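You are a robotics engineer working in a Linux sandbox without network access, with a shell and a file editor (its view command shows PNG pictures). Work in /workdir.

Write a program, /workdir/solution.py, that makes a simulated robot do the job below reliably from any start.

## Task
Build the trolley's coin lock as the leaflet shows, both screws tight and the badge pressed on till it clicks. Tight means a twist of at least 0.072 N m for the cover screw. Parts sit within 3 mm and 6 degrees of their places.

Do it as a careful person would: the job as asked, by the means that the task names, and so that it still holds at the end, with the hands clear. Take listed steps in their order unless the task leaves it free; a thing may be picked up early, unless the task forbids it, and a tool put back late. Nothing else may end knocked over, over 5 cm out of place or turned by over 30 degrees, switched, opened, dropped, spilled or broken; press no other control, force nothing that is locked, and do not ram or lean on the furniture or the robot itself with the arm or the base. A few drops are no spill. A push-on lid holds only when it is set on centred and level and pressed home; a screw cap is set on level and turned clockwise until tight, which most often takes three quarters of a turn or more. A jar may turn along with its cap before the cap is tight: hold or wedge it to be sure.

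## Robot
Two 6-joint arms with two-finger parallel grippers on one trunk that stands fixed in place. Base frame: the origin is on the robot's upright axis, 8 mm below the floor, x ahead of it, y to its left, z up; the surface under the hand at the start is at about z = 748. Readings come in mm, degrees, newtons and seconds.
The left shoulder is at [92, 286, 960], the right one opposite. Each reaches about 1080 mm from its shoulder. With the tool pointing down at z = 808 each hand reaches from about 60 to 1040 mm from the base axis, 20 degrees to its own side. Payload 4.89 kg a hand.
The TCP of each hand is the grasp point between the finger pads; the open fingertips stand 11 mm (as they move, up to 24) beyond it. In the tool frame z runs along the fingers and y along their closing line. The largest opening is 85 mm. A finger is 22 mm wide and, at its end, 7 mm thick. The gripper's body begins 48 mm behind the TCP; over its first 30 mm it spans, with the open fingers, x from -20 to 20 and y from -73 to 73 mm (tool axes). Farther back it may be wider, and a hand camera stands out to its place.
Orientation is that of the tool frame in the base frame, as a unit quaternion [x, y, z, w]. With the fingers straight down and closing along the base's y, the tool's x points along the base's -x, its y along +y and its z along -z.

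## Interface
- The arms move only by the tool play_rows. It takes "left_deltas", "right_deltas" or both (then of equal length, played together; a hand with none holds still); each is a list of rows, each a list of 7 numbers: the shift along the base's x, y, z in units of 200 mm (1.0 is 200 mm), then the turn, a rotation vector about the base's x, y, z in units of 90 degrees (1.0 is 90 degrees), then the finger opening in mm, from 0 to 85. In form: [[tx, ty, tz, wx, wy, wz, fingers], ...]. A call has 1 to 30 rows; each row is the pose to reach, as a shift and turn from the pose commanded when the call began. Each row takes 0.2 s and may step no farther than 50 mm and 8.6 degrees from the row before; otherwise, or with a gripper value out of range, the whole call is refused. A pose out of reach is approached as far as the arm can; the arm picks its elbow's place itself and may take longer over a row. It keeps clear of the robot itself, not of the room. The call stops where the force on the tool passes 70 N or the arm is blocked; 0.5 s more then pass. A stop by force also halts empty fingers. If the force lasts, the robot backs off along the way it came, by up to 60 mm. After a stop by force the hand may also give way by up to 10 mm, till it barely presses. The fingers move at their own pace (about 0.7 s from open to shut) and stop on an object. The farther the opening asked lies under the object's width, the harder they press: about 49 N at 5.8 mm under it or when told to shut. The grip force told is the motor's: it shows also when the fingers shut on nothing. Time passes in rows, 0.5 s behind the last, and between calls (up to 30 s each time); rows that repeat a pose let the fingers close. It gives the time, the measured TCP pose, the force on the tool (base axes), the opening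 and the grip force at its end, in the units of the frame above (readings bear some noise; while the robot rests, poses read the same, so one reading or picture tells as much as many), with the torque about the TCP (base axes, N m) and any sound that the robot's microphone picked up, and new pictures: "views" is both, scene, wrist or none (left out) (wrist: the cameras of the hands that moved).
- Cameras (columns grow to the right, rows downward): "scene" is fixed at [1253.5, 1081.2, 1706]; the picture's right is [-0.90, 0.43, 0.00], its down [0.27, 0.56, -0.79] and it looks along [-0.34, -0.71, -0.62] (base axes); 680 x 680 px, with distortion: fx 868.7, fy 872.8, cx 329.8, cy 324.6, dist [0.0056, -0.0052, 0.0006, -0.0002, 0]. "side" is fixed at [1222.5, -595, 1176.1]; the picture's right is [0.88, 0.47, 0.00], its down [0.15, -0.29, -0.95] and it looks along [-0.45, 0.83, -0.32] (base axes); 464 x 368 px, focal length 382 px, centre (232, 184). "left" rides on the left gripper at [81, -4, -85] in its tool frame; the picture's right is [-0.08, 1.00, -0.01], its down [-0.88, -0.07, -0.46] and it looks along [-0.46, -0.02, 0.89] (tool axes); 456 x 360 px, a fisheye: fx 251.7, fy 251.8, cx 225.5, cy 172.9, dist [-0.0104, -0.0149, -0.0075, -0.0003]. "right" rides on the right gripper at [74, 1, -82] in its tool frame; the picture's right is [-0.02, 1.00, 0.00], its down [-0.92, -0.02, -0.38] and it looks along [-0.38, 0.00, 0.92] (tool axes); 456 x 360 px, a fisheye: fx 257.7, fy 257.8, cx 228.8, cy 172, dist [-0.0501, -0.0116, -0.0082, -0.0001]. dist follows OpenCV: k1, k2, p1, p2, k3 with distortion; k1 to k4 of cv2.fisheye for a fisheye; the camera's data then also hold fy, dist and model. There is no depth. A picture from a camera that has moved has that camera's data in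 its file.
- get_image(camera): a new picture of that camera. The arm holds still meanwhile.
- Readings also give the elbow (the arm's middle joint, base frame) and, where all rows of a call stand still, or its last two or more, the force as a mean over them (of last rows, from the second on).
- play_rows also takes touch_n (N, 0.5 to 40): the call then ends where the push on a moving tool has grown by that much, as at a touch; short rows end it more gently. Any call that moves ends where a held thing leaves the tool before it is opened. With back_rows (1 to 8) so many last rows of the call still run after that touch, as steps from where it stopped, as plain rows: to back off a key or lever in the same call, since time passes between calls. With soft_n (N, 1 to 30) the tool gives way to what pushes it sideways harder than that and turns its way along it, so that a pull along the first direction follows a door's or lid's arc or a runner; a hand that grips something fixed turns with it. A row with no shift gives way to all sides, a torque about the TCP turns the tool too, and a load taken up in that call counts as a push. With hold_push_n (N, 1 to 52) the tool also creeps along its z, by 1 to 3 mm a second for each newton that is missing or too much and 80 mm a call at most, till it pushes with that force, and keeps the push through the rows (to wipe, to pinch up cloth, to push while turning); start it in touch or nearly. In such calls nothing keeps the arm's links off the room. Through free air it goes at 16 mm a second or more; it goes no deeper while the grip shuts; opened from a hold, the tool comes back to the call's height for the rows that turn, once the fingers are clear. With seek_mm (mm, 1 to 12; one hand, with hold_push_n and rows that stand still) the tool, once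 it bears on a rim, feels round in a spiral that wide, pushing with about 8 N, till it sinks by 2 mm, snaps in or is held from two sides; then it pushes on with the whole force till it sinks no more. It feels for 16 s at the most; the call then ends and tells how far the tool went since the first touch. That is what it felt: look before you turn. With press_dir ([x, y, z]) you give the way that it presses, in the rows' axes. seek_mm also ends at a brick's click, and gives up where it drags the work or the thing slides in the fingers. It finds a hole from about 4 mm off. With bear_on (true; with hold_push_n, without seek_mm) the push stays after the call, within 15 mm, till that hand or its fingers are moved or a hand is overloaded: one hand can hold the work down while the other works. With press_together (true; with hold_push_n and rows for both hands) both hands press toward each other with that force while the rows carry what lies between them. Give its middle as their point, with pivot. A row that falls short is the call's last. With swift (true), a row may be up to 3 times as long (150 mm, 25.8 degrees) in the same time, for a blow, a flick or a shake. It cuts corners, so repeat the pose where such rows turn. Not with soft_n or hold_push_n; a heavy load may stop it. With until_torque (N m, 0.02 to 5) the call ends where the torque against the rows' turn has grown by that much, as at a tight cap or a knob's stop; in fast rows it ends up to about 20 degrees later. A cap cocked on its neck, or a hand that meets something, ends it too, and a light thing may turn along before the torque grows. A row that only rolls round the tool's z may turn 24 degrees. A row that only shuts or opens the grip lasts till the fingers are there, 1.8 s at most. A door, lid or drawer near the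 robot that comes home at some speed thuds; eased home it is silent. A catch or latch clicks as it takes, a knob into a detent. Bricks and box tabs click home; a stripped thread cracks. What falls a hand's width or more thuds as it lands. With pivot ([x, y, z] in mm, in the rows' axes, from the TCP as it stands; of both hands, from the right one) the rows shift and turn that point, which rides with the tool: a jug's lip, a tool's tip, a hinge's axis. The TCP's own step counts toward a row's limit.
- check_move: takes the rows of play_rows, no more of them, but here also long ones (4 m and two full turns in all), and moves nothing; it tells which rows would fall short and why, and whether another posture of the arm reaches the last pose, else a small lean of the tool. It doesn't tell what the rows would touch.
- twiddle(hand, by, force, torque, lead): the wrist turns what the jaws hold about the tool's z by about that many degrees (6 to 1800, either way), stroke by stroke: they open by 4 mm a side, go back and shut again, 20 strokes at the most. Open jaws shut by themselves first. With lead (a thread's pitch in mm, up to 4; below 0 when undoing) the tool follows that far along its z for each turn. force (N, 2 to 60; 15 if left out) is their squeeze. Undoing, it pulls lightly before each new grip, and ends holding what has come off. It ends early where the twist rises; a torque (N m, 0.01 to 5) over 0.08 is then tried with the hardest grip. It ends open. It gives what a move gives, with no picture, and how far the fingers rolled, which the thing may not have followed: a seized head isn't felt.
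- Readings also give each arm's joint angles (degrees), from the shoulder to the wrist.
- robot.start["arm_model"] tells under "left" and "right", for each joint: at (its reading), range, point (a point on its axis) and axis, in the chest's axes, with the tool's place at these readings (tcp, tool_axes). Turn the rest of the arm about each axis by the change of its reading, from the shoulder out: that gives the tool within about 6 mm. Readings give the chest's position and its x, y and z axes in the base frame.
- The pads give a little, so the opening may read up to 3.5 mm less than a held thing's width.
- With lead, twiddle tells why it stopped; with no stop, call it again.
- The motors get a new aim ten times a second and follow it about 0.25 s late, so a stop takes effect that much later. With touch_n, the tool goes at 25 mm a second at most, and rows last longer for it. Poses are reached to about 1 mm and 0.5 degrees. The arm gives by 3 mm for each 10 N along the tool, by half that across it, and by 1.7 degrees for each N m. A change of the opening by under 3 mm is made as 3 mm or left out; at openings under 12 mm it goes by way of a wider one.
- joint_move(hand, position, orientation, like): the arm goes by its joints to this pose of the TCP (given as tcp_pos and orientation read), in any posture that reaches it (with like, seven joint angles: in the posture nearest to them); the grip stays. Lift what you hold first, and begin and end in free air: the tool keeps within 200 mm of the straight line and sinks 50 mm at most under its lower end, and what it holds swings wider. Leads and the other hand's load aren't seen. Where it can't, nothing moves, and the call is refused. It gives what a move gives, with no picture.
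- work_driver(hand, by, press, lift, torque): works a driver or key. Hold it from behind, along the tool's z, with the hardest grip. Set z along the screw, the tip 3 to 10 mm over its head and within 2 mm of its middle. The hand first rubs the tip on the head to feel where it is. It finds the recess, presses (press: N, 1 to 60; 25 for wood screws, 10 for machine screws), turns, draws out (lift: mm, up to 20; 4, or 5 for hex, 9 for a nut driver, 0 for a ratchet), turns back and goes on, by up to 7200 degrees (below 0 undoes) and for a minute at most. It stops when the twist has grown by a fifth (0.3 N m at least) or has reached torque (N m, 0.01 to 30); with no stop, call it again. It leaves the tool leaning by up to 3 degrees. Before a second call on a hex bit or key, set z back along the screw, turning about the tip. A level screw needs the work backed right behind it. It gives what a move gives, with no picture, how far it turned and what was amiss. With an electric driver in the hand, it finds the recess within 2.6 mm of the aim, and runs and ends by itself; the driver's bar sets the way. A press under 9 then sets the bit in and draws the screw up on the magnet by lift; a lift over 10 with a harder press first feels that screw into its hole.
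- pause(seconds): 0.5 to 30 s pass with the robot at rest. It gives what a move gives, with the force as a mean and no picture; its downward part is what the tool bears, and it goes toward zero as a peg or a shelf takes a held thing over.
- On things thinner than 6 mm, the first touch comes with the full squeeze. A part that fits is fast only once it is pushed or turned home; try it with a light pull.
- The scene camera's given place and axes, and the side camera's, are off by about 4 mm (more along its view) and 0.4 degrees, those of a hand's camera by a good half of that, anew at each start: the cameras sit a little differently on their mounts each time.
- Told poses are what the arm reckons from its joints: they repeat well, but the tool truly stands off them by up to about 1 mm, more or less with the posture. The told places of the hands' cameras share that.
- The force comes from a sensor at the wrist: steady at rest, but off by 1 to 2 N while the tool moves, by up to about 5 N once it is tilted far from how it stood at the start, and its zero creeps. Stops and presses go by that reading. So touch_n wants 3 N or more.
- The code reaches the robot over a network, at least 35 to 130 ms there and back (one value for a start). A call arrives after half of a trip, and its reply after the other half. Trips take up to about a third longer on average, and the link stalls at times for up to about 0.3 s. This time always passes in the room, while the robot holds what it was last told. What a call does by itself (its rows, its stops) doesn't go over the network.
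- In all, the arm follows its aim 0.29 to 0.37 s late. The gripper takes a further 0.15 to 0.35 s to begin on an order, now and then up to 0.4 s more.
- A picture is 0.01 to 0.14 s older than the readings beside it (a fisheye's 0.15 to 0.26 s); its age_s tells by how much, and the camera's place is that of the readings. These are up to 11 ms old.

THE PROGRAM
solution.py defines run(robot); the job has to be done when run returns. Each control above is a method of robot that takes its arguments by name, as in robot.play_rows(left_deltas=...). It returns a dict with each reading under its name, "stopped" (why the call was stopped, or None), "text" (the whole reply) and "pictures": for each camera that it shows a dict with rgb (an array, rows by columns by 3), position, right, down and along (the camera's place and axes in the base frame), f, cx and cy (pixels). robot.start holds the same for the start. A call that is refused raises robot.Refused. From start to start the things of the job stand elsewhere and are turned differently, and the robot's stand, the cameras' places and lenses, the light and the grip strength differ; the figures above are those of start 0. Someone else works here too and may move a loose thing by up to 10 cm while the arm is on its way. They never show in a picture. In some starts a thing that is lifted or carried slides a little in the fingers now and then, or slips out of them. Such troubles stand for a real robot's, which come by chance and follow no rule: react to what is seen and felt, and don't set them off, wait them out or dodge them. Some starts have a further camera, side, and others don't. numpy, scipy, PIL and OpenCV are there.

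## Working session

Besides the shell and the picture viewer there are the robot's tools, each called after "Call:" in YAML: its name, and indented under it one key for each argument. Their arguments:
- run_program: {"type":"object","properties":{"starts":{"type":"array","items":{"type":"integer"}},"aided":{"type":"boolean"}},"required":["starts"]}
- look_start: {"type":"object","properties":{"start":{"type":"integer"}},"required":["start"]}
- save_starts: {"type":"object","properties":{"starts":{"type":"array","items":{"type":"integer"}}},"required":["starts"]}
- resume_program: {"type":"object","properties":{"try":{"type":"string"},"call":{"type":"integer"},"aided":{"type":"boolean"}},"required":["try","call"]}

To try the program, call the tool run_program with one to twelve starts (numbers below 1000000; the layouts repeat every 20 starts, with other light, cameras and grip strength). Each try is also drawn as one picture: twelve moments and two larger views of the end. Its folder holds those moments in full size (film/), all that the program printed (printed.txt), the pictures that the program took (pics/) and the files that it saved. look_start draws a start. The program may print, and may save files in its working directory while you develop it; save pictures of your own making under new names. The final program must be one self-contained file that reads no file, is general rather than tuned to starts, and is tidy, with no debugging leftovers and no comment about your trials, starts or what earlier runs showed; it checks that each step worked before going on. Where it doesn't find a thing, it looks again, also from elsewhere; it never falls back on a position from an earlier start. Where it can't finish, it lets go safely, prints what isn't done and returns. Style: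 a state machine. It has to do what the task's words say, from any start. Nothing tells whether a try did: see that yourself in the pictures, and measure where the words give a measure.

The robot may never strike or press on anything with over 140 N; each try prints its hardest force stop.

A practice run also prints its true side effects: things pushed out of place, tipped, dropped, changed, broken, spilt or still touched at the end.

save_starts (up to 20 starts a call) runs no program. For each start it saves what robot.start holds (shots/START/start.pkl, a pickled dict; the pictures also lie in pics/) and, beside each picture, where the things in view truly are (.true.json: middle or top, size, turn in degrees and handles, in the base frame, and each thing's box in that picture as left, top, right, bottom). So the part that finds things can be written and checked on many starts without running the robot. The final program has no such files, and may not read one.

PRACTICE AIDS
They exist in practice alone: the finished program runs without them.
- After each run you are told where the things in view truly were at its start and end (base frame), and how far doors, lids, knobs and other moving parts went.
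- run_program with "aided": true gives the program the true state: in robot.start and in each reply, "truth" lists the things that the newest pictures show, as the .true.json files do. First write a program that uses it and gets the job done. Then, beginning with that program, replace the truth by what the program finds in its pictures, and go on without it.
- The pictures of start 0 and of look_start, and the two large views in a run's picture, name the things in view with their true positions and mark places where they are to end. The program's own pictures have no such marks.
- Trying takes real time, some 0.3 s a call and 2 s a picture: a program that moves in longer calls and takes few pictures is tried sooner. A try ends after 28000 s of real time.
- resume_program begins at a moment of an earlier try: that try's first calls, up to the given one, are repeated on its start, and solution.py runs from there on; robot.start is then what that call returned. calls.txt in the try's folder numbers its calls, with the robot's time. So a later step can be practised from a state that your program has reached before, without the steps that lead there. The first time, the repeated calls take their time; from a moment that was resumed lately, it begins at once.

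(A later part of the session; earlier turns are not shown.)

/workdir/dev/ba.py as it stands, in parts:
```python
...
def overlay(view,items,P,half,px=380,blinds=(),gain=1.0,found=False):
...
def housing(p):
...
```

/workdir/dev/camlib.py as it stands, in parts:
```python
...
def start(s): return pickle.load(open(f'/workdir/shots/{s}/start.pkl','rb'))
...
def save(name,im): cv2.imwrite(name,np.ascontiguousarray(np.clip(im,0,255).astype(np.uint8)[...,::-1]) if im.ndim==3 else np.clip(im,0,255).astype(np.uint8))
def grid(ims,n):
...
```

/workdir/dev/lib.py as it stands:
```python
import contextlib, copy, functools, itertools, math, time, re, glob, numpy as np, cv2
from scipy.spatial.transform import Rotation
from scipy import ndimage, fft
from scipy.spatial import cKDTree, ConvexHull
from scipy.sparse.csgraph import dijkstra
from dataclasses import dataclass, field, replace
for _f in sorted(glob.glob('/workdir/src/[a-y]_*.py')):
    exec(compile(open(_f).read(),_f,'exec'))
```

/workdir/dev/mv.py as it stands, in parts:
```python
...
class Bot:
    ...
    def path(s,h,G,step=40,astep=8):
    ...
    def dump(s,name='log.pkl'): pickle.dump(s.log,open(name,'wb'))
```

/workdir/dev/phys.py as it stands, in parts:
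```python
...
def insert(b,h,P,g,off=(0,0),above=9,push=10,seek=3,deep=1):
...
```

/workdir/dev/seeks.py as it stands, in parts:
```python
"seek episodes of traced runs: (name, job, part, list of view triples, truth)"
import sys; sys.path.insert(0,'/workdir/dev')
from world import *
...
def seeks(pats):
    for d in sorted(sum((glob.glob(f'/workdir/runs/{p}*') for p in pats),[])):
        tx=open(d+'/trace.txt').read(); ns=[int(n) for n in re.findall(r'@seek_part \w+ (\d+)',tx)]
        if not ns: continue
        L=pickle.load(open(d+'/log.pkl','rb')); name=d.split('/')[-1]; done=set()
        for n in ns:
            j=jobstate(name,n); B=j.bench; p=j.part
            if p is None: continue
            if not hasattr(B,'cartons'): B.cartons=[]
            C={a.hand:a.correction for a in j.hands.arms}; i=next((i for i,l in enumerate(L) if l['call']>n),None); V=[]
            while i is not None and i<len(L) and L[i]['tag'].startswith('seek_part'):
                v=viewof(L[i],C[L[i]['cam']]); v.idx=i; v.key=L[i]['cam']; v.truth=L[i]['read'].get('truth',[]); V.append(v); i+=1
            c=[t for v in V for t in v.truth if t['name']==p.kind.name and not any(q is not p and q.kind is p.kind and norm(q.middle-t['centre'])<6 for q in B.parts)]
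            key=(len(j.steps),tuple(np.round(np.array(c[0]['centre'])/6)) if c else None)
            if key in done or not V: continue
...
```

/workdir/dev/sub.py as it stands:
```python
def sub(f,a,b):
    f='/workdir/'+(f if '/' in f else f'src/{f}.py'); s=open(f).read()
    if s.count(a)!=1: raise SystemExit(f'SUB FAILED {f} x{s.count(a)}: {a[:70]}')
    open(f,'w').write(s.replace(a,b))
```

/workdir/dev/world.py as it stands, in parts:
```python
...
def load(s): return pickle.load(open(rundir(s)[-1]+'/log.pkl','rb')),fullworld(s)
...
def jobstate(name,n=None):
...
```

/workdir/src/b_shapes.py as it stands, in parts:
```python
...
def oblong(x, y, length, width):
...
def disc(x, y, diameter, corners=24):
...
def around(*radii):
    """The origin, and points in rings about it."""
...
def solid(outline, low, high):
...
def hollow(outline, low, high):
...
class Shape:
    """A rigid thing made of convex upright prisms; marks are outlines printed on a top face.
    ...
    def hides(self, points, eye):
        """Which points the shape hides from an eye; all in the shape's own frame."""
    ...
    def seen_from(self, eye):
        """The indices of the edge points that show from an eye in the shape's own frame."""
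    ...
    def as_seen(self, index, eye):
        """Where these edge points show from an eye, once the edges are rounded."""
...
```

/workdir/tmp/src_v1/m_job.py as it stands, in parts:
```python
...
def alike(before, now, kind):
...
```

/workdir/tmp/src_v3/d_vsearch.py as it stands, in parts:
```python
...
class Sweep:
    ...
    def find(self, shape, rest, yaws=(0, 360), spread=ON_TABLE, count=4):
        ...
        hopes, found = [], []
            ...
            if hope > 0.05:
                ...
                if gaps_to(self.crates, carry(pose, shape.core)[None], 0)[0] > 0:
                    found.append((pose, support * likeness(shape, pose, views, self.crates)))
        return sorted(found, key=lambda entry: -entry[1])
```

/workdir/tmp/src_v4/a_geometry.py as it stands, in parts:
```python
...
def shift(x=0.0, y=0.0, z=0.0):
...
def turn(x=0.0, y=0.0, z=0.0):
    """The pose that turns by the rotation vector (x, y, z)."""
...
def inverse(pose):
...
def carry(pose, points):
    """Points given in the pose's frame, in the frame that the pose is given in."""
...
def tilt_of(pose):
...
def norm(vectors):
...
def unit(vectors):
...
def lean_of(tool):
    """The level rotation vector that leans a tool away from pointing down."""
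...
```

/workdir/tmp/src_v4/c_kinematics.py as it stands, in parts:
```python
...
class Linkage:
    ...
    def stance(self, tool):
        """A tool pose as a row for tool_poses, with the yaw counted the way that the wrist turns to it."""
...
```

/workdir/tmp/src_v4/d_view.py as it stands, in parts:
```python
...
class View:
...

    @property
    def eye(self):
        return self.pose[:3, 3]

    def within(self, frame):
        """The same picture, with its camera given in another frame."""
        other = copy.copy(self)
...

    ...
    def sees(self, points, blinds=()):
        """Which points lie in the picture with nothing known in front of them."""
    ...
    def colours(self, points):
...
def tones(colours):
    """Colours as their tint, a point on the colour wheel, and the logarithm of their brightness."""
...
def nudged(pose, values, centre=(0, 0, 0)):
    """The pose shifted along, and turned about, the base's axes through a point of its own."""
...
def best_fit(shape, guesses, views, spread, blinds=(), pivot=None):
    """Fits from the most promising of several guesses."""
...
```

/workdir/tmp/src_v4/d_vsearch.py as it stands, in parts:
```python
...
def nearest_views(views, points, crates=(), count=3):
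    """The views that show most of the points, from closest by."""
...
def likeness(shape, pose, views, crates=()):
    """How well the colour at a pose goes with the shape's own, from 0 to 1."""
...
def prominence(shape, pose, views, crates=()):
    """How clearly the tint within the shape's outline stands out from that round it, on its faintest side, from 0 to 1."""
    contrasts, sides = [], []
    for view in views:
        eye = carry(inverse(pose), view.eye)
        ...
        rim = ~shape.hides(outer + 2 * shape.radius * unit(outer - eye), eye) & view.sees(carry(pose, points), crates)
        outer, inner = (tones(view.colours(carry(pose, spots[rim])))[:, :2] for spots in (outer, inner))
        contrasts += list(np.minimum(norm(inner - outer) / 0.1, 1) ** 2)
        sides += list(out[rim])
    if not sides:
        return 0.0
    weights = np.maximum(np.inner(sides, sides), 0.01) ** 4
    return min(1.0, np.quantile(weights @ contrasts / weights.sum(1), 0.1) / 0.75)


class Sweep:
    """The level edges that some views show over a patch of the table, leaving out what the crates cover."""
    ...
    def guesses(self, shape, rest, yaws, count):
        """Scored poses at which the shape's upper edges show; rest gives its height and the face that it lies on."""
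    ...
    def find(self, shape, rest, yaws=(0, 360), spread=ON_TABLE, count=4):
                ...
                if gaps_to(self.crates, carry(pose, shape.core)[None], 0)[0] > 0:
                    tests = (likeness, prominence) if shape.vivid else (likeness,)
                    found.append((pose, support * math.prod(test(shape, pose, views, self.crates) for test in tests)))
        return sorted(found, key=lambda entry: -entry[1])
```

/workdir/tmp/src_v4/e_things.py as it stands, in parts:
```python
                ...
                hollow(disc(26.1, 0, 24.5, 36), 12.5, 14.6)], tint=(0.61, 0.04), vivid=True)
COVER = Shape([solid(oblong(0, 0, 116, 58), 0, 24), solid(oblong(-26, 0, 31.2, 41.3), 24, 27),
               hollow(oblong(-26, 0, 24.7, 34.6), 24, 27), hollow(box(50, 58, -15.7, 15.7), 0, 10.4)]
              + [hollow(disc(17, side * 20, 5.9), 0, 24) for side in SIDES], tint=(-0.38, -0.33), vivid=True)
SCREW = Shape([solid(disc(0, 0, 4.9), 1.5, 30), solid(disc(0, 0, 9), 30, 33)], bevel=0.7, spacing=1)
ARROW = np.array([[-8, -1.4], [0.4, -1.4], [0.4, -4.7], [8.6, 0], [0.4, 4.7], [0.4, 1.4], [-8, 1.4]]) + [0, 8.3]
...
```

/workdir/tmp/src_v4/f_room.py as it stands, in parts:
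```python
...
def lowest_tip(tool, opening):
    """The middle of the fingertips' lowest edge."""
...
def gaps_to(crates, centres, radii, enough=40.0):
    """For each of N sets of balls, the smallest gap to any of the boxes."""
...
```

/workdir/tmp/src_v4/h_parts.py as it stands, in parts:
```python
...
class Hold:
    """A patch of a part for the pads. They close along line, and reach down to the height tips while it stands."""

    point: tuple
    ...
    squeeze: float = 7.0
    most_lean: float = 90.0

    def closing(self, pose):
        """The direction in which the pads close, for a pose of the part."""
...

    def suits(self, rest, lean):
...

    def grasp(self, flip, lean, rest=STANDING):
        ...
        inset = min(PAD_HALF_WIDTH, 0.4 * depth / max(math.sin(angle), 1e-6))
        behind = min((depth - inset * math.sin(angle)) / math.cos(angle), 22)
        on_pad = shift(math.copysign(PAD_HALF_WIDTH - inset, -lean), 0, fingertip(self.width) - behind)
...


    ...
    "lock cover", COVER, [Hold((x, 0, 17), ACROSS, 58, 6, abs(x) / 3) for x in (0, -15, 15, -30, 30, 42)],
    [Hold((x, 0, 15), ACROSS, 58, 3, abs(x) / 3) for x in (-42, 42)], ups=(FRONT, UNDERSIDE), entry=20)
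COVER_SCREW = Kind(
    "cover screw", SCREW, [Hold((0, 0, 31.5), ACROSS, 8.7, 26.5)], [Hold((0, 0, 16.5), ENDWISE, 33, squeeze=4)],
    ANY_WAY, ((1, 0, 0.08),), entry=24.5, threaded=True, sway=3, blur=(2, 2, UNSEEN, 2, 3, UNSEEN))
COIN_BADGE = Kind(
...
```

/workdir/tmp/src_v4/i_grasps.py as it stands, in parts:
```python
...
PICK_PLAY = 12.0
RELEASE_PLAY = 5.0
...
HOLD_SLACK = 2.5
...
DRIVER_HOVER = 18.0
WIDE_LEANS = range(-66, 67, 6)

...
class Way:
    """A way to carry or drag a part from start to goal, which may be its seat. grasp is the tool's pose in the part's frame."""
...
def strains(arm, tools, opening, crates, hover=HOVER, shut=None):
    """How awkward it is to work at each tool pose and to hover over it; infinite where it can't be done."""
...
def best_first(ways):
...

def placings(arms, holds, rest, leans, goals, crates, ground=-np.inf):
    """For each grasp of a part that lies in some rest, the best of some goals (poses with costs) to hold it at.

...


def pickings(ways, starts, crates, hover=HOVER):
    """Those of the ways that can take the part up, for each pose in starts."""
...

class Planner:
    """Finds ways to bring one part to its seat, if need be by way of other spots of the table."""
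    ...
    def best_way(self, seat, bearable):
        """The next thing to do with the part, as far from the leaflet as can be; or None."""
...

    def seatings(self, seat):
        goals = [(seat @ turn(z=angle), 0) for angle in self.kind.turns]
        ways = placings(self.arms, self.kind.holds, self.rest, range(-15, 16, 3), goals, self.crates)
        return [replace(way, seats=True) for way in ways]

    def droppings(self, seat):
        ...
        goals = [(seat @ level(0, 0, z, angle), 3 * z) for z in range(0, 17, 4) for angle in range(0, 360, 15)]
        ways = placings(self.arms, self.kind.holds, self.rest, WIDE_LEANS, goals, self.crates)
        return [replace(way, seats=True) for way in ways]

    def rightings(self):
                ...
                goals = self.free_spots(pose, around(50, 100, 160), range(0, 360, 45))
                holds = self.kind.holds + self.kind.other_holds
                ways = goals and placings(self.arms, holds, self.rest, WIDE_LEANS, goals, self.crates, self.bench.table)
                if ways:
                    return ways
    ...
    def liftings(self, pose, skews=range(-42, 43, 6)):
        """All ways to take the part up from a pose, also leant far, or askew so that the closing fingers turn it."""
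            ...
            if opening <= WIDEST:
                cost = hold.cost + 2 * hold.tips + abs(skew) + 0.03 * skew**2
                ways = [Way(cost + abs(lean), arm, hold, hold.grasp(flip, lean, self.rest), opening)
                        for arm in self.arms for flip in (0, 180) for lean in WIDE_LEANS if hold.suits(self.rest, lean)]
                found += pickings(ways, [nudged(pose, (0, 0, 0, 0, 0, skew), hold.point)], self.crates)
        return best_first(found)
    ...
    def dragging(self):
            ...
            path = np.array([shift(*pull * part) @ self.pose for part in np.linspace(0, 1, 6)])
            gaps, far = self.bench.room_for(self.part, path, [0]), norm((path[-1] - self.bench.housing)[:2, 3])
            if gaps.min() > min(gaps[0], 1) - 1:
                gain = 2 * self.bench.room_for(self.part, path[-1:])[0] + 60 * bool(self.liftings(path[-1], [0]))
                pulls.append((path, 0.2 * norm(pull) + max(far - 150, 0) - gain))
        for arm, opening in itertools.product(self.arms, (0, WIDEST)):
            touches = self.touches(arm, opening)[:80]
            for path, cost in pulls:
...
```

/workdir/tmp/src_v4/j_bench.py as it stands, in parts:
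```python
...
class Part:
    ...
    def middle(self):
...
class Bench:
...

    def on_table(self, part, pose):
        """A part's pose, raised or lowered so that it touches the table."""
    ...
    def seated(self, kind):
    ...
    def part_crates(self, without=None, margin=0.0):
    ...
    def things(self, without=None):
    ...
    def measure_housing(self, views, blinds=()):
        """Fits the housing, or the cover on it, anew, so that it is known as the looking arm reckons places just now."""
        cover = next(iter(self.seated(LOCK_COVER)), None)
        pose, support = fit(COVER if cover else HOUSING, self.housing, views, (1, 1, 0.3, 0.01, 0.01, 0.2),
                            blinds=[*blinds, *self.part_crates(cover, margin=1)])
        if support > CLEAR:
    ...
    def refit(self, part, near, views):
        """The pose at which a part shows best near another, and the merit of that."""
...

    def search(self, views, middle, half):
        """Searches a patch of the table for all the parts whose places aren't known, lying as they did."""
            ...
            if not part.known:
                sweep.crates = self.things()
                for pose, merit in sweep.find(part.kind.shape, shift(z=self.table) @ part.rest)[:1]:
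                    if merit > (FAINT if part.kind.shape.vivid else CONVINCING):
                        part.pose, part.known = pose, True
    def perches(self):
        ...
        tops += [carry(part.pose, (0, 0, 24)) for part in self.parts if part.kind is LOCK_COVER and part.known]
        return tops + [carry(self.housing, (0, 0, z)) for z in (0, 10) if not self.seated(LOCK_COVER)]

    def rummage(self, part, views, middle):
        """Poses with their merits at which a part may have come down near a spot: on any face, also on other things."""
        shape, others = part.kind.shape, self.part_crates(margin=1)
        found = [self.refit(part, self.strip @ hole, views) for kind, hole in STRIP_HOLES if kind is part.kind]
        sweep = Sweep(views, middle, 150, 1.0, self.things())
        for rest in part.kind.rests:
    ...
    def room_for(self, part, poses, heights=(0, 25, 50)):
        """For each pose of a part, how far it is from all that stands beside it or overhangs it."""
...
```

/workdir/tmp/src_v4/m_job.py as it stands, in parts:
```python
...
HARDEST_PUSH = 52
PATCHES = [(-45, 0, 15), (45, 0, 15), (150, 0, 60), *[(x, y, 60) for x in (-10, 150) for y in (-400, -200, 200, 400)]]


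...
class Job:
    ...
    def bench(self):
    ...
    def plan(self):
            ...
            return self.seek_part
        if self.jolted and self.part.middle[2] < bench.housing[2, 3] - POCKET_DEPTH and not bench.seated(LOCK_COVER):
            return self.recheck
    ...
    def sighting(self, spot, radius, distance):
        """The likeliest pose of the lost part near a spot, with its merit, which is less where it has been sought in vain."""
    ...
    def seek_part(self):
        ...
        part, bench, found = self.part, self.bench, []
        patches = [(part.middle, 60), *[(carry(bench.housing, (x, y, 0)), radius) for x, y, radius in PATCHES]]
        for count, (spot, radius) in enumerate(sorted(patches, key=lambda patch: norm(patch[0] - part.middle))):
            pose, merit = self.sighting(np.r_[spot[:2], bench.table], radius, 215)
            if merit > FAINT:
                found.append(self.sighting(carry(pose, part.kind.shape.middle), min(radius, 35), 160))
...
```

View /workdir/tmp/a.png

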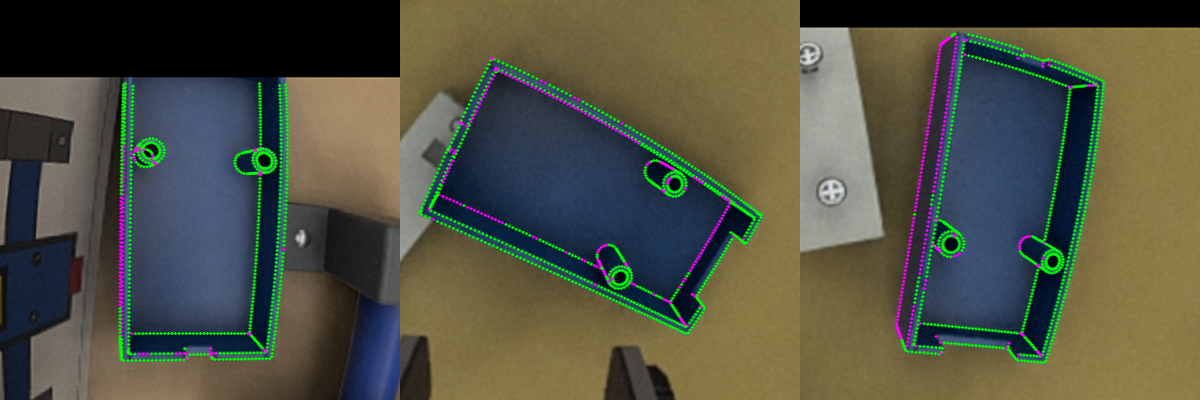

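```bash
cd /workdir && cat > tmp/e.py <<'E'
import sys; sys.path.insert(0,'/workdir/dev')
from sub import sub
sub('e_things','''COVER = Shape([solid(oblong(0, 0, 116, 58), 0, 24), solid(oblong(-26, 0, 31.2, 41.3), 24, 27),
               hollow(oblong(-26, 0, 24.7, 34.6), 24, 27), hollow(box(50, 58, -15.7, 15.7), 0, 10.4)]
              + [hollow(disc(17, side * 20, 5.9), 0, 24) for side in SIDES], tint=(-0.38, -0.33), vivid=True)
''','''COVER = Shape([solid(oblong(0, 0, 116, 58), 0, 24), hollow(oblong(0, 0, 110.8, 52.8), 0, 21.5),
               solid(oblong(-26, 0, 31.2, 41.3), 24, 27), hollow(oblong(-26, 0, 24.7, 34.6), 24, 27),
               hollow(box(50, 58, -15.7, 15.7), 0, 10.4), hollow(box(-58, -50, -5, 5), 0, 5)]
              + [solid(disc(17, side * 20, 9), 0, 22) for side in SIDES]
              + [hollow(disc(17, side * 20, 5.9), 0, 24) for side in SIDES], tint=(-0.38, -0.33), vivid=True)
''')
sub('h_parts','''    """A patch of a part for the pads. They close along line, and reach down to the height tips while it stands."""
''','''    """A patch of a part for the pads, which close along line.

    They reach past its point by up to reach, but while the part stands, no farther down than to the height tips.
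    """
''')
sub('h_parts','''    most_lean: float = 90.0
''','''    most_lean: float = 90.0
    reach: float = 22.0
''')
sub('h_parts','''/ math.cos(angle), 22)''','''/ math.cos(angle), self.reach)''')
sub('h_parts','''    [Hold((x, 0, 15), ACROSS, 58, 3, abs(x) / 3) for x in (-42, 42)], ups=(FRONT, UNDERSIDE), entry=20)''',
'''    [Hold((x, 0, 15), ACROSS, 58, 3, abs(x) / 3) for x in (-42, 42)]
    + [Hold((x, side * y, 4), line, 2.6, cost=50, reach=10) for side in SIDES
       for x, y, line in ((-38, 27.7, ACROSS), (-8, 27.7, ACROSS), (38, 27.7, ACROSS), (-56.7, 12, LENGTHWISE))],
    ups=(FRONT, (-0.043, 0, -1)), entry=20)''')
s=open('/workdir/src/i_grasps.py').read()
a=s.index('def placings('); b=s.index('def pickings(')
s=s[:a]+'''def bars_itself(shape, pose, way):
    """Whether a thing at a pose would itself keep the open gripper from coming down to the way's grasp."""
    balls, back = way.arm.balls(way.opening), inverse(pose)
    undersides = carry(pose @ way.grasp, balls[:, None, :3]) + balls[:, 3:, None] * unit(np.insert(around(2), 2, -1, 1))
    return shape.hides(carry(back, undersides.reshape(-1, 3)), 1e5 * back[:3, 2]).any()


'''+s[b:]
open('/workdir/src/i_grasps.py','w').write(s)
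sub('i_grasps','''    def seatings(self, seat):
        goals = [(seat @ turn(z=angle), 0) for angle in self.kind.turns]
        ways = placings(self.arms, self.kind.holds, self.rest, range(-15, 16, 3), goals, self.crates)
        return [replace(way, seats=True) for way in ways]
''','''    def grasps(self, holds, leans):
        """The ways to set the fingers on the part as it lies."""
        ways = [Way(hold.cost + abs(lean), arm, hold, hold.grasp(flip, lean, self.rest), hold.width + PICK_PLAY)
                for arm, hold, flip, lean in itertools.product(self.arms, holds, (0, 180), leans) if hold.suits(self.rest, lean)]
        return [way for way in ways if not bars_itself(self.kind.shape, self.rest, way)]

    @functools.cached_property
    def all_grasps(self):
        return self.grasps(self.kind.holds + self.kind.other_holds, WIDE_LEANS)

    def placings(self, grasps, goals, ground=-np.inf):
        """For each grasp, the best of some goals (poses with costs) to hold the part at.

        Where the pads would there reach below the ground, they take it farther up, and let it go from a little higher.
        """
        ways, (poses, extras) = [], map(np.array, zip(*goals))
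        for way in grasps:
            tool, opening = poses[0] @ way.grasp, way.hold.width + RELEASE_PLAY
            before, lean = norm(lean_of(self.rest @ way.grasp)), norm(lean_of(tool))
            if way.hold.suits(poses[0], 0) and lean < WIDE_LEANS.stop and not bars_itself(self.kind.shape, poses[0], way):
                rise = max(0, ground + LOWEST_TIPS - lowest_tip(tool, opening)[2])
                drop = max(0, rise - HOLD_SLACK)
                grasp, raised = inverse(poses[0]) @ shift(z=rise - drop) @ tool, shift(z=drop) @ poses
                costs = extras + strains(way.arm, raised @ grasp, opening, self.crates)
                cost = way.cost + costs.min() + max(0, lean - before) + rise + 3 * drop
                ways.append(replace(way, cost=cost, grasp=grasp, goal=raised[costs.argmin()]))
        return best_first(ways)

    def seatings(self, seat):
        goals = [(seat @ turn(z=angle), 0) for angle in self.kind.turns]
        return [replace(way, seats=True) for way in self.placings(self.grasps(self.kind.holds, SLIGHT_LEANS), goals)]
''')
sub('i_grasps','''        ways = placings(self.arms, self.kind.holds, self.rest, WIDE_LEANS, goals, self.crates)
        return [replace(way, seats=True) for way in ways]
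''','''        return [replace(way, seats=True) for way in self.placings(self.grasps(self.kind.holds, WIDE_LEANS), goals)]
''')
sub('i_grasps','''                holds = self.kind.holds + self.kind.other_holds
                ways = goals and placings(self.arms, holds, self.rest, WIDE_LEANS, goals, self.crates, self.bench.table)
''','''                ways = goals and self.placings(self.all_grasps, goals, self.bench.table)
''')
sub('i_grasps','WIDE_LEANS = range','SLIGHT_LEANS = range(-15, 16, 3)\nWIDE_LEANS = range')
sub('i_grasps','''                cost = hold.cost + 2 * hold.tips + abs(skew) + 0.03 * skew**2
                ways = [Way(cost + abs(lean), arm, hold, hold.grasp(flip, lean, self.rest), opening)
                        for arm in self.arms for flip in (0, 180) for lean in WIDE_LEANS if hold.suits(self.rest, lean)]
''','''                cost = 2 * hold.tips + abs(skew) + 0.03 * skew**2
                ways = [replace(way, cost=way.cost + cost, opening=opening) for way in self.all_grasps if way.hold is hold]
''')
sub('i_grasps','''            gaps, far = self.bench.room_for(self.part, path, [0]), norm((path[-1] - self.bench.housing)[:2, 3])
            if gaps.min() > min(gaps[0], 1) - 1:
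                gain = 2 * self.bench.room_for(self.part, path[-1:])[0] + 60 * bool(self.liftings(path[-1], [0]))
                pulls.append((path, 0.2 * norm(pull) + max(far - 150, 0) - gain))
''','''            gaps, far = self.bench.room_for(self.part, path, [0]), norm((path[-1] - self.bench.housing)[:2, 3])
            if gaps.min() > min(gaps[0], 1) - 1:
                gain = 2 * self.bench.room_for(self.part, path[-1:])[0] + 60 * bool(self.liftings(path[-1], [0]))
                stretch = min(norm(path[-1, :2, 3] - arm.linkage.base[:2]) for arm in self.arms)
                pulls.append((path, 0.2 * norm(pull) + 0.3 * max(far - 150, 0) + max(stretch - 850, 0) - gain))
''')
E
python tmp/e.py; cat > tmp/t3.py <<'E'
import sys; sys.path.insert(0,'/workdir/dev')
from seeks import *
j=jobstate('037_start118',485); A=j.hands.arms
for k in {k for k,_ in STEPS}:
    for i,rest in enumerate(k.rests):
        out=[]
        for h in k.holds+k.other_holds:
            ws=[(l,Way(0,A[0],h,h.grasp(f,l,rest),h.width+PICK_PLAY)) for f in(0,180) for l in WIDE_LEANS if h.suits(rest,l)]
            bad=[l for l,w in ws if bars_itself(k.shape,rest,w)]
            if bad: out.append(f'{h.point}:{len(bad)}/{len(ws)} min|l|={min(map(abs,bad))}')
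        if out: print(k.name,i,*out)
for run,n in (('037_start118',459),('037_start118',485),('037_start118',559),('037_start117',570),('037_start132',548)):
    j=jobstate(run,n); B=j.bench; p=j.part; t0=time.time()
    w=Planner(j.hands.arms,B,p).best_way(B.housing,35)
    print(run,n,p.middle.round(),round(tilt_of(p.pose)),w and (w.arm.hand,round(w.cost),w.hold.point,w.drags,w.arm.linkage.stance(w.start@w.grasp).round(),w.goal[:3,3].round(),round(tilt_of(w.goal))),round(time.time()-t0))
E
python tmp/t3.py
```

```text
lock cover 0 (-30, 0, 17):1/46 min|l|=66 (30, 0, 17):1/46 min|l|=66 (42, 0, 17):2/46 min|l|=66 (-42, 0, 15):4/46 min|l|=60 (42, 0, 15):4/46 min|l|=60 (-38, 27.7, 4):46/46 min|l|=0 (-8, 27.7, 4):46/46 min|l|=0 (38, 27.7, 4):46/46 min|l|=0 (-56.7, 12, 4):46/46 min|l|=0 (-38, -27.7, 4):46/46 min|l|=0 (-8, -27.7, 4):46/46 min|l|=0 (38, -27.7, 4):46/46 min|l|=0 (-56.7, -12, 4):46/46 min|l|=0
lock cover 1 (0, 0, 17):22/46 min|l|=0 (-15, 0, 17):22/46 min|l|=0 (15, 0, 17):8/46 min|l|=0 (-30, 0, 17):22/46 min|l|=0 (-42, 0, 15):19/46 min|l|=0 (-38, 27.7, 4):46/46 min|l|=0 (-8, 27.7, 4):46/46 min|l|=0 (38, 27.7, 4):46/46 min|l|=0 (-38, -27.7, 4):46/46 min|l|=0 (-8, -27.7, 4):46/46 min|l|=0 (38, -27.7, 4):46/46 min|l|=0
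lock cover 2 (42, 0, 17):1/46 min|l|=66 (-42, 0, 15):2/46 min|l|=60 (42, 0, 15):1/46 min|l|=66 (-38, 27.7, 4):6/46 min|l|=54 (-8, 27.7, 4):4/46 min|l|=60 (38, 27.7, 4):8/46 min|l|=48 (-56.7, 12, 4):14/46 min|l|=30 (-38, -27.7, 4):6/46 min|l|=54 (-8, -27.7, 4):4/46 min|l|=60 (38, -27.7, 4):8/46 min|l|=48 (-56.7, -12, 4):14/46 min|l|=30
037_start118 459 [955. 290. 790.] 90 ('left', 126, (42, 0, 15), False, array([955., 288., 830.,  90.,   0.,   0.]), array([960., 338., 790.]), 90) 6
037_start118 485 [933. 204. 745.] 177 ('left', 248, (-15, 0, 17), False, array([935., 216., 754.,  78.,  12.,  -3.]), array([932., 169., 759.]), 178) 18
037_start118 559 [928.  76. 745.] 177 ('right', 71, (0, 0, 17), False, array([926.,  73., 754.,  55.,  34., -24.]), array([915.,  26., 790.]), 90) 7
037_start117 570 [723.  73. 760.] 180 ('right', 146, (38, 27.7, 4), False, array([755., 108., 782., -97.,  -0.,   0.]), array([907., -96., 775.]), 178) 13Traceback (most recent call last):
  File "/workdir/tmp/t3.py", line 14, in <module>
    w=Planner(j.hands.arms,B,p).best_way(B.housing,35)
      ~~~~~~~^^^^^^^^^^^^^^^^^^
  File "/workdir/src/i_grasps.py", line 72, in __init__
    self.arms, self.bench, self.part, self.kind = arms, bench, part, part.kind
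                                                                     ^^^^^^^^^
AttributeError: 'NoneType' object has no attribute 'kind'
```

```bash
cd /workdir && cat > tmp/cand2.py <<'E'
import sys; sys.path.insert(0,'/workdir/dev')
from seeks import *
import lib
OUT=[]; CUR=[]
def prom(shape,pose,views,crates):
    C,S=[],[]
    for view in views:
        eye = carry(inverse(pose), view.eye); index = shape.seen_from(eye); points = shape.as_seen(index, eye)
        out = unit(np.cross(shape.tangents[index], eye - points)); out *= np.sign((out * shape.outward[index]).sum(1, keepdims=True))
        outer, inner = (points + pixels * norm(eye) / view.focal[0] * out for pixels in (2, -2))
        rim = ~shape.hides(outer + 2 * shape.radius * unit(outer - eye), eye) & view.sees(carry(pose, points), crates)
        outer, inner = (tones(view.colours(carry(pose, spots[rim]))) for spots in (outer, inner))
        C+=list(inner-outer); S+=list(out[rim])
    return np.array(C,np.float32),np.array(S,np.float32)
def find(self, shape, rest, yaws=(0, 360), spread=ON_TABLE, count=4):
        hopes, found = [], []
        for pose, score in self.guesses(shape, rest, yaws, 10 * count):
            views = nearest_views(self.views, carry(pose, shape.core), self.crates)
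            hopes.append((score * likeness(shape, pose, views, self.crates), pose, views))
        for hope, pose, views in sorted(hopes, key=lambda entry: -entry[0])[:count]:
            if hope > 0.05:
                turned = [nudged(pose, (0, 0, 0, 0, 0, yaw), shape.middle) for yaw in np.arange(0, yaws[1] - yaws[0], 90)]
                pose, support = best_fit(shape, turned, views, spread, self.crates)
                if gaps_to(self.crates, carry(pose, shape.core)[None], 0)[0] > 0:
                    found.append((pose, support)); cr=B.things()
                    CUR.append(dict(pose=pose,su=support,li=likeness(shape,pose,views,self.crates),pr=prom(shape,pose,views,self.crates),cov=[v.sees(carry(pose,shape.points),cr).mean() for v in self.views],nv=len(views),perched=spread==PERCHED,
                        ins=(gaps_to(cr,carry(pose,shape.core)[:,None],0)<0).mean()))
        return found
Sweep.find=find
k=0
for name,j,p,V,t in seeks(['029','035','036','037']):
    if p.kind.shape.vivid or not t: continue
    k+=1
    if k%2!=int(sys.argv[1]): continue
    B=j.bench
    for i in range(0,min(len(V),12),3):
        vs=V[i:i+3]; CUR.clear()
        spot=np.mean([v.eye+d*(B.table-v.eye[2])/d[2] for v in vs for d in [v.pose[:3,2]]],0)
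        r=B.rummage(p,vs,spot)
        for c in CUR:
            if any(c['pose'] is T for T,_ in r):
                T=c['pose']; c.update(name=name,i=vs[0].idx,kind=p.kind.name,d=norm(carry(T,p.kind.shape.middle)-t['centre']),dt=abs(tilt_of(T)-t.get('tilt',0)),at=carry(inverse(B.housing)@T,p.kind.shape.middle),tilt=tilt_of(T)); OUT.append(c)
pickle.dump(OUT,open(f'/workdir/tmp/cand2_{sys.argv[1]}.pkl','wb')); print(len(OUT))
E
cat tmp/two.sh; time sh tmp/two.sh tmp/cand2.py
```

```text
export OMP_NUM_THREADS=1 OPENBLAS_NUM_THREADS=1; cd /workdir; python3 -u ${1:-tmp/t.py} 0 > tmp/o1 2>&1 & python3 -u ${1:-tmp/t.py} 1 > tmp/o2 2>&1; wait; cat tmp/o1 tmp/o2
482tmp/two.sh: line 2: 10557 Killed                     python3 -u ${1:-tmp/t.py} 0 > tmp/o1 2>&1

real	6m22.253s
user	5m12.584s
sys	2m14.313s
```

```bash
cd /workdir && free -m | head -2; sed -i "s/while i is not None and i<len(L) and/while i is not None and len(V)<12 and i<len(L) and/" dev/seeks.py; export OMP_NUM_THREADS=1 OPENBLAS_NUM_THREADS=1; time python tmp/cand2.py 0; cat > tmp/t4.py <<'E'
import pickle,numpy as np
from numpy.linalg import norm
np.set_printoptions(suppress=True,precision=2,linewidth=200)
D=sum((pickle.load(open(f'/workdir/tmp/cand2_{k}.pkl','rb')) for k in(0,1)),[])
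def prom(c,w):
    C,S=c['pr']
    if not len(S): return 0
    con=np.minimum(norm(C/w,axis=1),1)**2; W=np.maximum(S@S.T,.01)**4
    return min(1,np.quantile(W@con/W.sum(1),.1)/.75)
for c in D: c['p2']=prom(c,(.1,.1,1e9)); c['p3']=prom(c,(.1,.1,.25)); c['m']=c['su']*c['li']*(.9 if c['perched'] else 1)
def show(c): print(c['name'],c['i'],c['kind'].split()[-1],f"m{c['m']:.2f} su{c['su']:.2f} p2 {c['p2']:.2f} p3 {c['p3']:.2f} cov",np.array(c['cov']),c['nv'],f"ins{c['ins']:.1f}",c['at'].round(),round(c['tilt']),'P'*c['perched'])
T={}
for c in D:
    if c['d']<3.5 and c['dt']<20 and c['m']>T.get((c['name'],c['i']),{'m':0})['m']: T[c['name'],c['i']]=c
if __name__=='__main__':
    print(len(T),'true')
    for c in sorted(T.values(),key=lambda c:c['m']*c['p3'])[:14]: show(c)
    print('false')
    for c in sorted([c for c in D if c['d']>14],key=lambda c:-c['m'])[:28]: show(c)
E
python tmp/t4.py
```

```text
               total        used        free      shared  buff/cache   available
Mem:            3984         343        3678          13         172        3641
459
34 true
029_70@286 87 screw m0.37 su0.59 p2 0.16 p3 0.71 cov [0.6  0.47 0.6 ] 2 ins0.0 [110. 153. -41.] 0 P
036_115@555 181 plate m0.59 su0.66 p2 0.49 p3 1.00 cov [1. 0. 0.] 2 ins0.0 [-75. -48. -52.] 8 P
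037_119@523 144 screw m0.67 su0.67 p2 1.00 p3 1.00 cov [1. 1. 1.] 3 ins0.0 [ 86. 117. -43.] 2 
035_105@71 30 slide m0.68 su0.68 p2 0.95 p3 1.00 cov [0.88 0.88 0.8 ] 3 ins0.0 [-35. -56. -53.] 2 
035_105@71 24 slide m0.72 su0.72 p2 0.81 p3 0.97 cov [0.88 0.88 0.64] 3 ins0.0 [-35. -56. -53.] 1 
035_105@71 27 slide m0.70 su0.70 p2 0.92 p3 1.00 cov [0.88 0.88 0.79] 3 ins0.0 [-35. -56. -53.] 2 
037_116@391 124 screw m0.71 su0.79 p2 1.00 p3 1.00 cov [0.37 1.   1.  ] 2 ins0.0 [33. -5. 29.] 85 P
037_117@189 65 slide m0.72 su0.79 p2 0.75 p3 1.00 cov [1. 1. 1.] 3 ins0.0 [  59. -118.  -52.] 73 P
037_119@523 147 screw m0.72 su0.72 p2 0.98 p3 1.00 cov [0.  0.  0.8] 1 ins0.0 [ 86. 118. -43.] 0 
029_67@350 101 screw m0.76 su0.77 p2 0.74 p3 1.00 cov [1. 1. 0.] 2 ins0.0 [ 58. -72. -56.] 85 
037_116@229 76 plate m0.77 su0.86 p2 1.00 p3 1.00 cov [0.02 1.   1.  ] 2 ins0.0 [   6. -259.  -54.] 1 
036_114@132 39 slide m0.78 su0.78 p2 0.97 p3 1.00 cov [1. 1. 1.] 3 ins0.0 [105. -77. -52.] 1 
029_72@91 28 slide m0.79 su0.79 p2 1.00 p3 1.00 cov [1. 1. 1.] 3 ins0.0 [ 114. -243.  -53.] 1 
029_88@68 24 slide m0.79 su0.79 p2 1.00 p3 1.00 cov [1.   0.36 1.  ] 2 ins0.0 [215. 380. -53.] 2 
false
037_118@291 81 plate m0.79 su0.79 p2 0.05 p3 1.00 cov [0.37 0.12 0.  ] 1 ins0.0 [-37. -36. -55.] 0 
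037_119@567 160 screw m0.70 su0.72 p2 0.95 p3 0.96 cov [0.   0.34 0.  ] 1 ins0.0 [ 49. -57. -56.] 85 
037_119@710 226 screw m0.69 su0.72 p2 0.98 p3 1.00 cov [0.03 0.38 0.  ] 1 ins0.0 [ 68. -30. -56.] 85 
037_119@523 147 screw m0.68 su0.69 p2 0.06 p3 0.09 cov [0.  0.4 0. ] 1 ins0.0 [ 53. -44. -56.] 85 
037_119@567 160 screw m0.66 su0.74 p2 1.00 p3 1.00 cov [0.   0.35 0.  ] 1 ins0.0 [ 58. -57. -56.] 85 
037_119@333 94 plate m0.66 su0.73 p2 0.02 p3 0.64 cov [0.   0.81 0.01] 1 ins0.0 [-4. -8. 23.] 64 P
037_116@391 124 screw m0.59 su0.68 p2 0.22 p3 0.23 cov [0.   0.   0.31] 1 ins0.0 [ 45.  24. -56.] 85 
037_119@710 220 screw m0.59 su0.59 p2 1.00 p3 1.00 cov [0.   0.38 0.  ] 1 ins0.0 [-75. -22. -56.] 85 
035_105@71 30 slide m0.58 su0.65 p2 0.12 p3 0.69 cov [0.92 0.41 0.43] 1 ins0.0 [-45.  17.   7.] 85 P
035_105@71 30 slide m0.58 su0.64 p2 0.11 p3 0.57 cov [0.98 0.08 0.29] 1 ins0.0 [-47.  34.   9.] 75 P
037_119@333 94 plate m0.58 su0.64 p2 0.06 p3 1.00 cov [0.  1.  0.2] 1 ins0.0 [23. 17. 26.] 57 P
037_119@567 160 screw m0.57 su0.64 p2 0.50 p3 0.66 cov [0.04 0.04 0.05] 3 ins0.7 [ -4.  31. -12.] 87 P
037_119@523 147 screw m0.56 su0.61 p2 0.92 p3 0.97 cov [0.   0.35 0.  ] 1 ins0.0 [ 36. -44. -56.] 85 
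035_105@71 27 slide m0.56 su0.62 p2 0.10 p3 0.70 cov [0.92 0.43 0.43] 1 ins0.0 [-45.  16.   7.] 87 P
036_114@132 39 slide m0.55 su0.62 p2 0.05 p3 0.19 cov [0.11 0.   0.  ] 1 ins1.0 [31. 21. -7.] 73 P
037_119@567 160 screw m0.55 su0.74 p2 1.00 p3 1.00 cov [0.   0.28 0.  ] 1 ins0.0 [-49. -57. -56.] 85 
035_105@71 30 slide m0.55 su0.61 p2 0.10 p3 0.69 cov [0.93 0.39 0.41] 1 ins0.0 [-45.  16.   8.] 84 P
036_114@132 39 slide m0.54 su0.60 p2 0.03 p3 0.13 cov [0.58 0.   0.14] 1 ins0.1 [35. -4.  2.] 83 P
037_117@439 138 plate m0.53 su0.57 p2 0.37 p3 0.97 cov [0.2 0.  0. ] 1 ins0.0 [-185. -488.  -55.] 152 
037_119@710 220 screw m0.52 su0.58 p2 0.30 p3 0.39 cov [0.   0.95 0.  ] 1 ins0.0 [-52. -40.  30.] 89 P
036_115@152 59 slide m0.51 su0.56 p2 0.04 p3 0.07 cov [0.   0.   0.69] 1 ins0.0 [35. -8.  5.] 89 P
037_119@875 301 screw m0.51 su0.56 p2 0.67 p3 0.86 cov [0. 1. 0.] 1 ins0.0 [43. 34. 27.] 81 P
036_114@132 39 slide m0.50 su0.56 p2 0.08 p3 0.33 cov [0. 0. 0.] 1 ins0.2 [ 16.  43. -48.] 20 P
037_117@466 148 plate m0.50 su0.50 p2 0.34 p3 0.75 cov [0.07 0.94 0.  ] 1 ins0.0 [-190. -484.  -42.] 58 
037_117@466 145 plate m0.50 su0.50 p2 0.24 p3 0.58 cov [0.   1.   0.55] 1 ins0.0 [-188. -471.  -43.] 58 
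037_119@333 94 plate m0.49 su0.55 p2 0.33 p3 0.61 cov [0.12 0.82 0.  ] 1 ins0.0 [ -0. -98.  -8.] 153 P
037_119@875 304 screw m0.49 su0.55 p2 0.34 p3 0.37 cov [0.   0.43 0.  ] 1 ins0.0 [-49.  34.  -3.] 89 P
036_114@132 39 slide m0.49 su0.55 p2 0.17 p3 0.47 cov [0.77 0.   0.  ] 1 ins0.0 [44. 38.  1.] 15 P
real	2m19.528s
user	2m15.279s
sys	0m2.103s
```

```bash
cd /workdir && cat > tmp/e.py <<'E'
import sys; sys.path.insert(0,'/workdir/dev')
from sub import sub
sub('d_vsearch','''    """How clearly the tint within the shape's outline stands out from that round it, on its faintest side, from 0 to 1."""
    contrasts, sides = [], []
''','''    """How clearly the shape's outline stands out from what is round it, on its faintest side, from 0 to 1."""
    contrasts, sides, weight = [], [], (10, 10, 0 if shape.vivid else 4)
''')
sub('d_vsearch','''        outer, inner = (tones(view.colours(carry(pose, spots[rim])))[:, :2] for spots in (outer, inner))
        contrasts += list(np.minimum(norm(inner - outer) / 0.1, 1) ** 2)
''','''        outer, inner = (tones(view.colours(carry(pose, spots[rim]))) for spots in (outer, inner))
        contrasts += list(np.minimum(norm((inner - outer) * weight), 1) ** 2)
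''')
sub('d_vsearch','''    weights = np.maximum(np.inner(sides, sides), 0.01) ** 4
    return min(1.0, np.quantile(weights @ contrasts / weights.sum(1), 0.1) / 0.75)''','''    alike = np.maximum(np.inner(sides, sides), 0.01) ** 4
    return min(1.0, np.quantile(alike @ contrasts / alike.sum(1), 0.1) / 0.75)''')
sub('d_vsearch','''                    tests = (likeness, prominence) if shape.vivid else (likeness,)
                    found.append((pose, support * math.prod(test(shape, pose, views, self.crates) for test in tests)))
''','''                    found.append((pose, support * likeness(shape, pose, views, self.crates)))
''')
sub('j_bench','''    def search(self, views, middle, half):''','''    def weighed(self, shape, found, views):
        """Poses with merits, the best first; a merit is cut where little of the shape shows or it hardly stands out."""
        crates, weighed = self.things(), []
        for pose, merit in found:
            shown = sum(view.sees(carry(pose, shape.points), crates).mean() for view in views) / min(len(views), 1.6)
            nearest = nearest_views(views, carry(pose, shape.points), crates)
            weighed.append((pose, merit * min(1, 0.3 + 0.75 * shown) * prominence(shape, pose, nearest, crates)))
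        return sorted(weighed, key=lambda entry: -entry[1])

    def search(self, views, middle, half):''')
sub('j_bench','''                sweep.crates = self.things()
                for pose, merit in sweep.find(part.kind.shape, shift(z=self.table) @ part.rest)[:1]:
                    if merit > (FAINT if part.kind.shape.vivid else CONVINCING):''','''                sweep.crates, shape = self.things(), part.kind.shape
                for pose, merit in self.weighed(shape, sweep.find(shape, shift(z=self.table) @ part.rest), views)[:1]:
                    if merit > (FAINT if shape.vivid else CONVINCING):''')
sub('j_bench','''        shape, others = part.kind.shape, self.part_crates(margin=1)
        found = [self.refit(part, self.strip @ hole, views) for kind, hole in STRIP_HOLES if kind is part.kind]
''','''        shape, others = part.kind.shape, self.part_crates(self.cover, margin=1)
        found = [self.refit(part, self.strip @ hole, views) for kind, hole in STRIP_HOLES if kind is part.kind]
        if part.kind is COVER_SCREW:
            stuck = Sweep(views, self.housing[:3, 3], 70, 1.0).guesses(shape, shift(z=self.housing[2, 3] + 3), (0, 1), 4)
            found += [best_fit(shape, [guess], views, (3, 3, 4, 2, 2, 0.01), self.things()) for guess, _ in stuck]
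''')
sub('j_bench','''    def on_table(self, part, pose):''','''    @property
    def cover(self):
        """The cover once it is on the housing."""
        return next(iter(self.seated(LOCK_COVER)), None)

    def on_table(self, part, pose):''')
sub('j_bench','''        cover = next(iter(self.seated(LOCK_COVER)), None)
        pose, support = fit(COVER if cover else HOUSING, self.housing, views, (1, 1, 0.3, 0.01, 0.01, 0.2),
                            blinds=[*blinds, *self.part_crates(cover, margin=1)])''','''        pose, support = fit(COVER if self.cover else HOUSING, self.housing, views, (1, 1, 0.3, 0.01, 0.01, 0.2),
                            blinds=[*blinds, *self.part_crates(self.cover, margin=1)])''')
sub('j_bench','if not self.seated(LOCK_COVER)]','if not self.cover]')
sub('m_job','and not bench.seated(LOCK_COVER):','and not bench.cover:')
sub('m_job','''PATCHES = [(-45, 0, 15), (45, 0, 15), (150, 0, 60), *[(x, y, 60) for x in (-10, 150) for y in (-400, -200, 200, 400)]]
''','''PATCHES = [((-40, 0, 0), 20), ((40, 0, 0), 20), ((150, 0, -FLOOR_HEIGHT), 60),
           *[((x, 0, -FLOOR_HEIGHT), 30) for x in (-45, 45)],
           *[((x, y, -FLOOR_HEIGHT), 60) for x in (-10, 150) for y in (-400, -200, 200, 400)]]
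''')
sub('m_job','''        patches = [(part.middle, 60), *[(carry(bench.housing, (x, y, 0)), radius) for x, y, radius in PATCHES]]
        for count, (spot, radius) in enumerate(sorted(patches, key=lambda patch: norm(patch[0] - part.middle))):
            pose, merit = self.sighting(np.r_[spot[:2], bench.table], radius, 215)
''','''        patches = [(np.r_[part.middle[:2], bench.table], 60), *[(carry(bench.housing, spot), size) for spot, size in PATCHES]]
        for count, (spot, radius) in enumerate(sorted(patches, key=lambda patch: norm((patch[0] - part.middle)[:2]))):
            pose, merit = self.sighting(spot, radius, 215)
''')
E
python tmp/e.py
cat > tmp/sk.py <<'E'
import sys; sys.path.insert(0,'/workdir/dev')
from seeks import *
pats=[['027','028_start75','029','035','036'],['037']][int(sys.argv[1])]
for k,(name,j,p,V,t) in enumerate(seeks(pats)):
    B=j.bench
    if not t or p.kind is LOCK_COVER and k%3: continue
    out=[]; t0=time.time()
    for i in range(0,min(len(V),6),3):
        vs=V[i:i+3]; spot=np.mean([v.eye+d*(B.table-v.eye[2])/d[2] for v in vs for d in [v.pose[:3,2]]],0)
        r=B.weighed(p.kind.shape,B.rummage(p,vs,spot),vs)
        ok=lambda T: norm(carry(T,p.kind.shape.middle)-t['centre'])<4
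        far=lambda T: norm(carry(T,p.kind.shape.middle)-t['centre'])>14
        out.append((max([m for T,m in r if ok(T)],default=0),max([m for T,m in r if far(T)],default=0)))
    if max(a for a,b in out)<.6 or max(b for a,b in out)>.36:
        print(name,p.kind.name.split()[-1],'at',carry(inverse(B.housing),t['centre']).round(),'t',t.get('tilt'),*[f'{a:.2f}/{b:.2f}' for a,b in out])
print(k,'episodes')
E
python - <<'E'
import sys; sys.path.insert(0,'/workdir/dev')
from sub import sub
sub('j_bench','''        return [(pose, merit * (1 - tilt_of(pose) / 1200)) for pose, merit in found
''','''        return [(pose, merit * (1 - tilt_of(pose) / 1200)) for pose, merit in self.weighed(shape, found, views)
''')
E
sed -i 's/r=B.weighed(p.kind.shape,B.rummage(p,vs,spot),vs)/r=B.rummage(p,vs,spot)/' tmp/sk.py; time sh tmp/two.sh tmp/sk.py
```

```text
028_75@138 buffer at [ 14.  29. -56.] t 90 0.00/0.75 0.00/0.15
029_67@294 screw at [  5. -17.  29.] t 78 0.00/0.34
029_85@295 screw at [-72. -57. -57.] t 85 0.65/0.47
036_112@51 anchor at [-249.  363.  -52.] t 90 0.42/0.16 0.00/0.00
036_112@177 buffer at [-24.  21.   3.] t 0 0.49/0.03 0.56/0.18
036_113@145 buffer at [101. 128. -39.] t 90 0.54/0.42
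036_114@51 anchor at [ 101. -272.  -51.] t 90 0.59/0.16
036_114@176 buffer at [  4.  -4. -56.] t 90 0.00/0.04 0.00/0.09
036_115@91 anchor at [ 67. 322. -53.] t 180 0.41/0.12 0.37/0.14
036_115@289 buffer at [-78.  61. -56.] t 90 0.51/0.03 0.00/0.06
036_115@555 plate at [-74. -48. -55.] t 0 0.45/0.30
37 episodes
037_117@189 slide at [  59. -119.  -53.] t 72 0.66/0.39 0.67/0.21
037_118@522 cover at [167. -18. -46.] t 178 0.73/0.38 0.68/0.16
037_119@127 buffer at [-60.  11. -55.] t 90 0.00/0.04 0.52/0.03
037_119@333 plate at [ 39. -69. -52.] t 6 0.62/0.47 0.79/0.18
037_119@710 screw at [  8. -18.  21.] t 1 0.48/0.25 0.30/0.29
037_119@875 screw at [ 10. -16.  20.] t 1 0.00/0.25 0.00/0.14
037_132@246 pawl at [-37. -69. -55.] t 0 0.61/0.43 0.75/0.30
037_132@561 cover at [-73. -49. -46.] t 179 0.47/0.08 0.38/0.07
48 episodes
real	6m51.205s
user	10m20.554s
sys	0m2.202s
```

```bash
cd /workdir && cat > tmp/t1.py <<'E'
import sys; sys.path.insert(0,'/workdir/dev')
from seeks import *
ims=[]
for name,j,p,V,t in seeks(['028_start75','029_start67','029_start85']):
    if name[4:] not in('75@138','67@294','85@295'): continue
    B=j.bench; vs=V[:3]; spot=np.mean([v.eye+d*(B.table-v.eye[2])/d[2] for v in vs for d in [v.pose[:3,2]]],0)
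    r=sorted(B.rummage(p,vs,spot),key=lambda e:-e[1]); S=p.kind.shape
    print(name,[(carry(inverse(B.housing)@T,S.middle).round(),round(tilt_of(T)),round(m,2)) for T,m in r[:3]],[v.sees(np.array([t['centre']]))[0] for v in vs])
    T=r[0][0]; v=nearest_views(vs,carry(T,S.points),B.things())[0]; ims.append(overlay(v,[(S,T)],carry(T,S.middle),35,px=250))
    if '67' in name: v=nearest_views(vs,np.array([t['centre']]))[0]; ims.append(overlay(v,[],np.array(t['centre']),35,px=250))
save('/workdir/tmp/a.png',grid(ims,4))
E
python tmp/t1.py
```

```text
028_75@138 [(array([-23.,  27.,  16.]), 9, np.float64(0.75)), (array([-64., -11.,   9.]), 92, np.float64(0.28)), (array([ 17.,  35., -48.]), 13, np.float64(0.18))] [np.True_, np.True_, np.True_]
029_67@294 [(array([-62.,  -6.,  26.]), 0, np.float64(0.34)), (array([ -2., -32.,  -3.]), 88, np.float64(0.18)), (array([-24.,  85., -42.]), 3, np.float64(0.17))] [np.True_, np.True_, np.True_]
029_85@295 [(array([-72., -57., -56.]), 85, np.float64(0.65)), (array([-59.,  -4.,  33.]), 1, np.float64(0.47)), (array([-58., -51., -43.]), 2, np.float64(0.38))] [np.True_, np.False_, np.True_]
```

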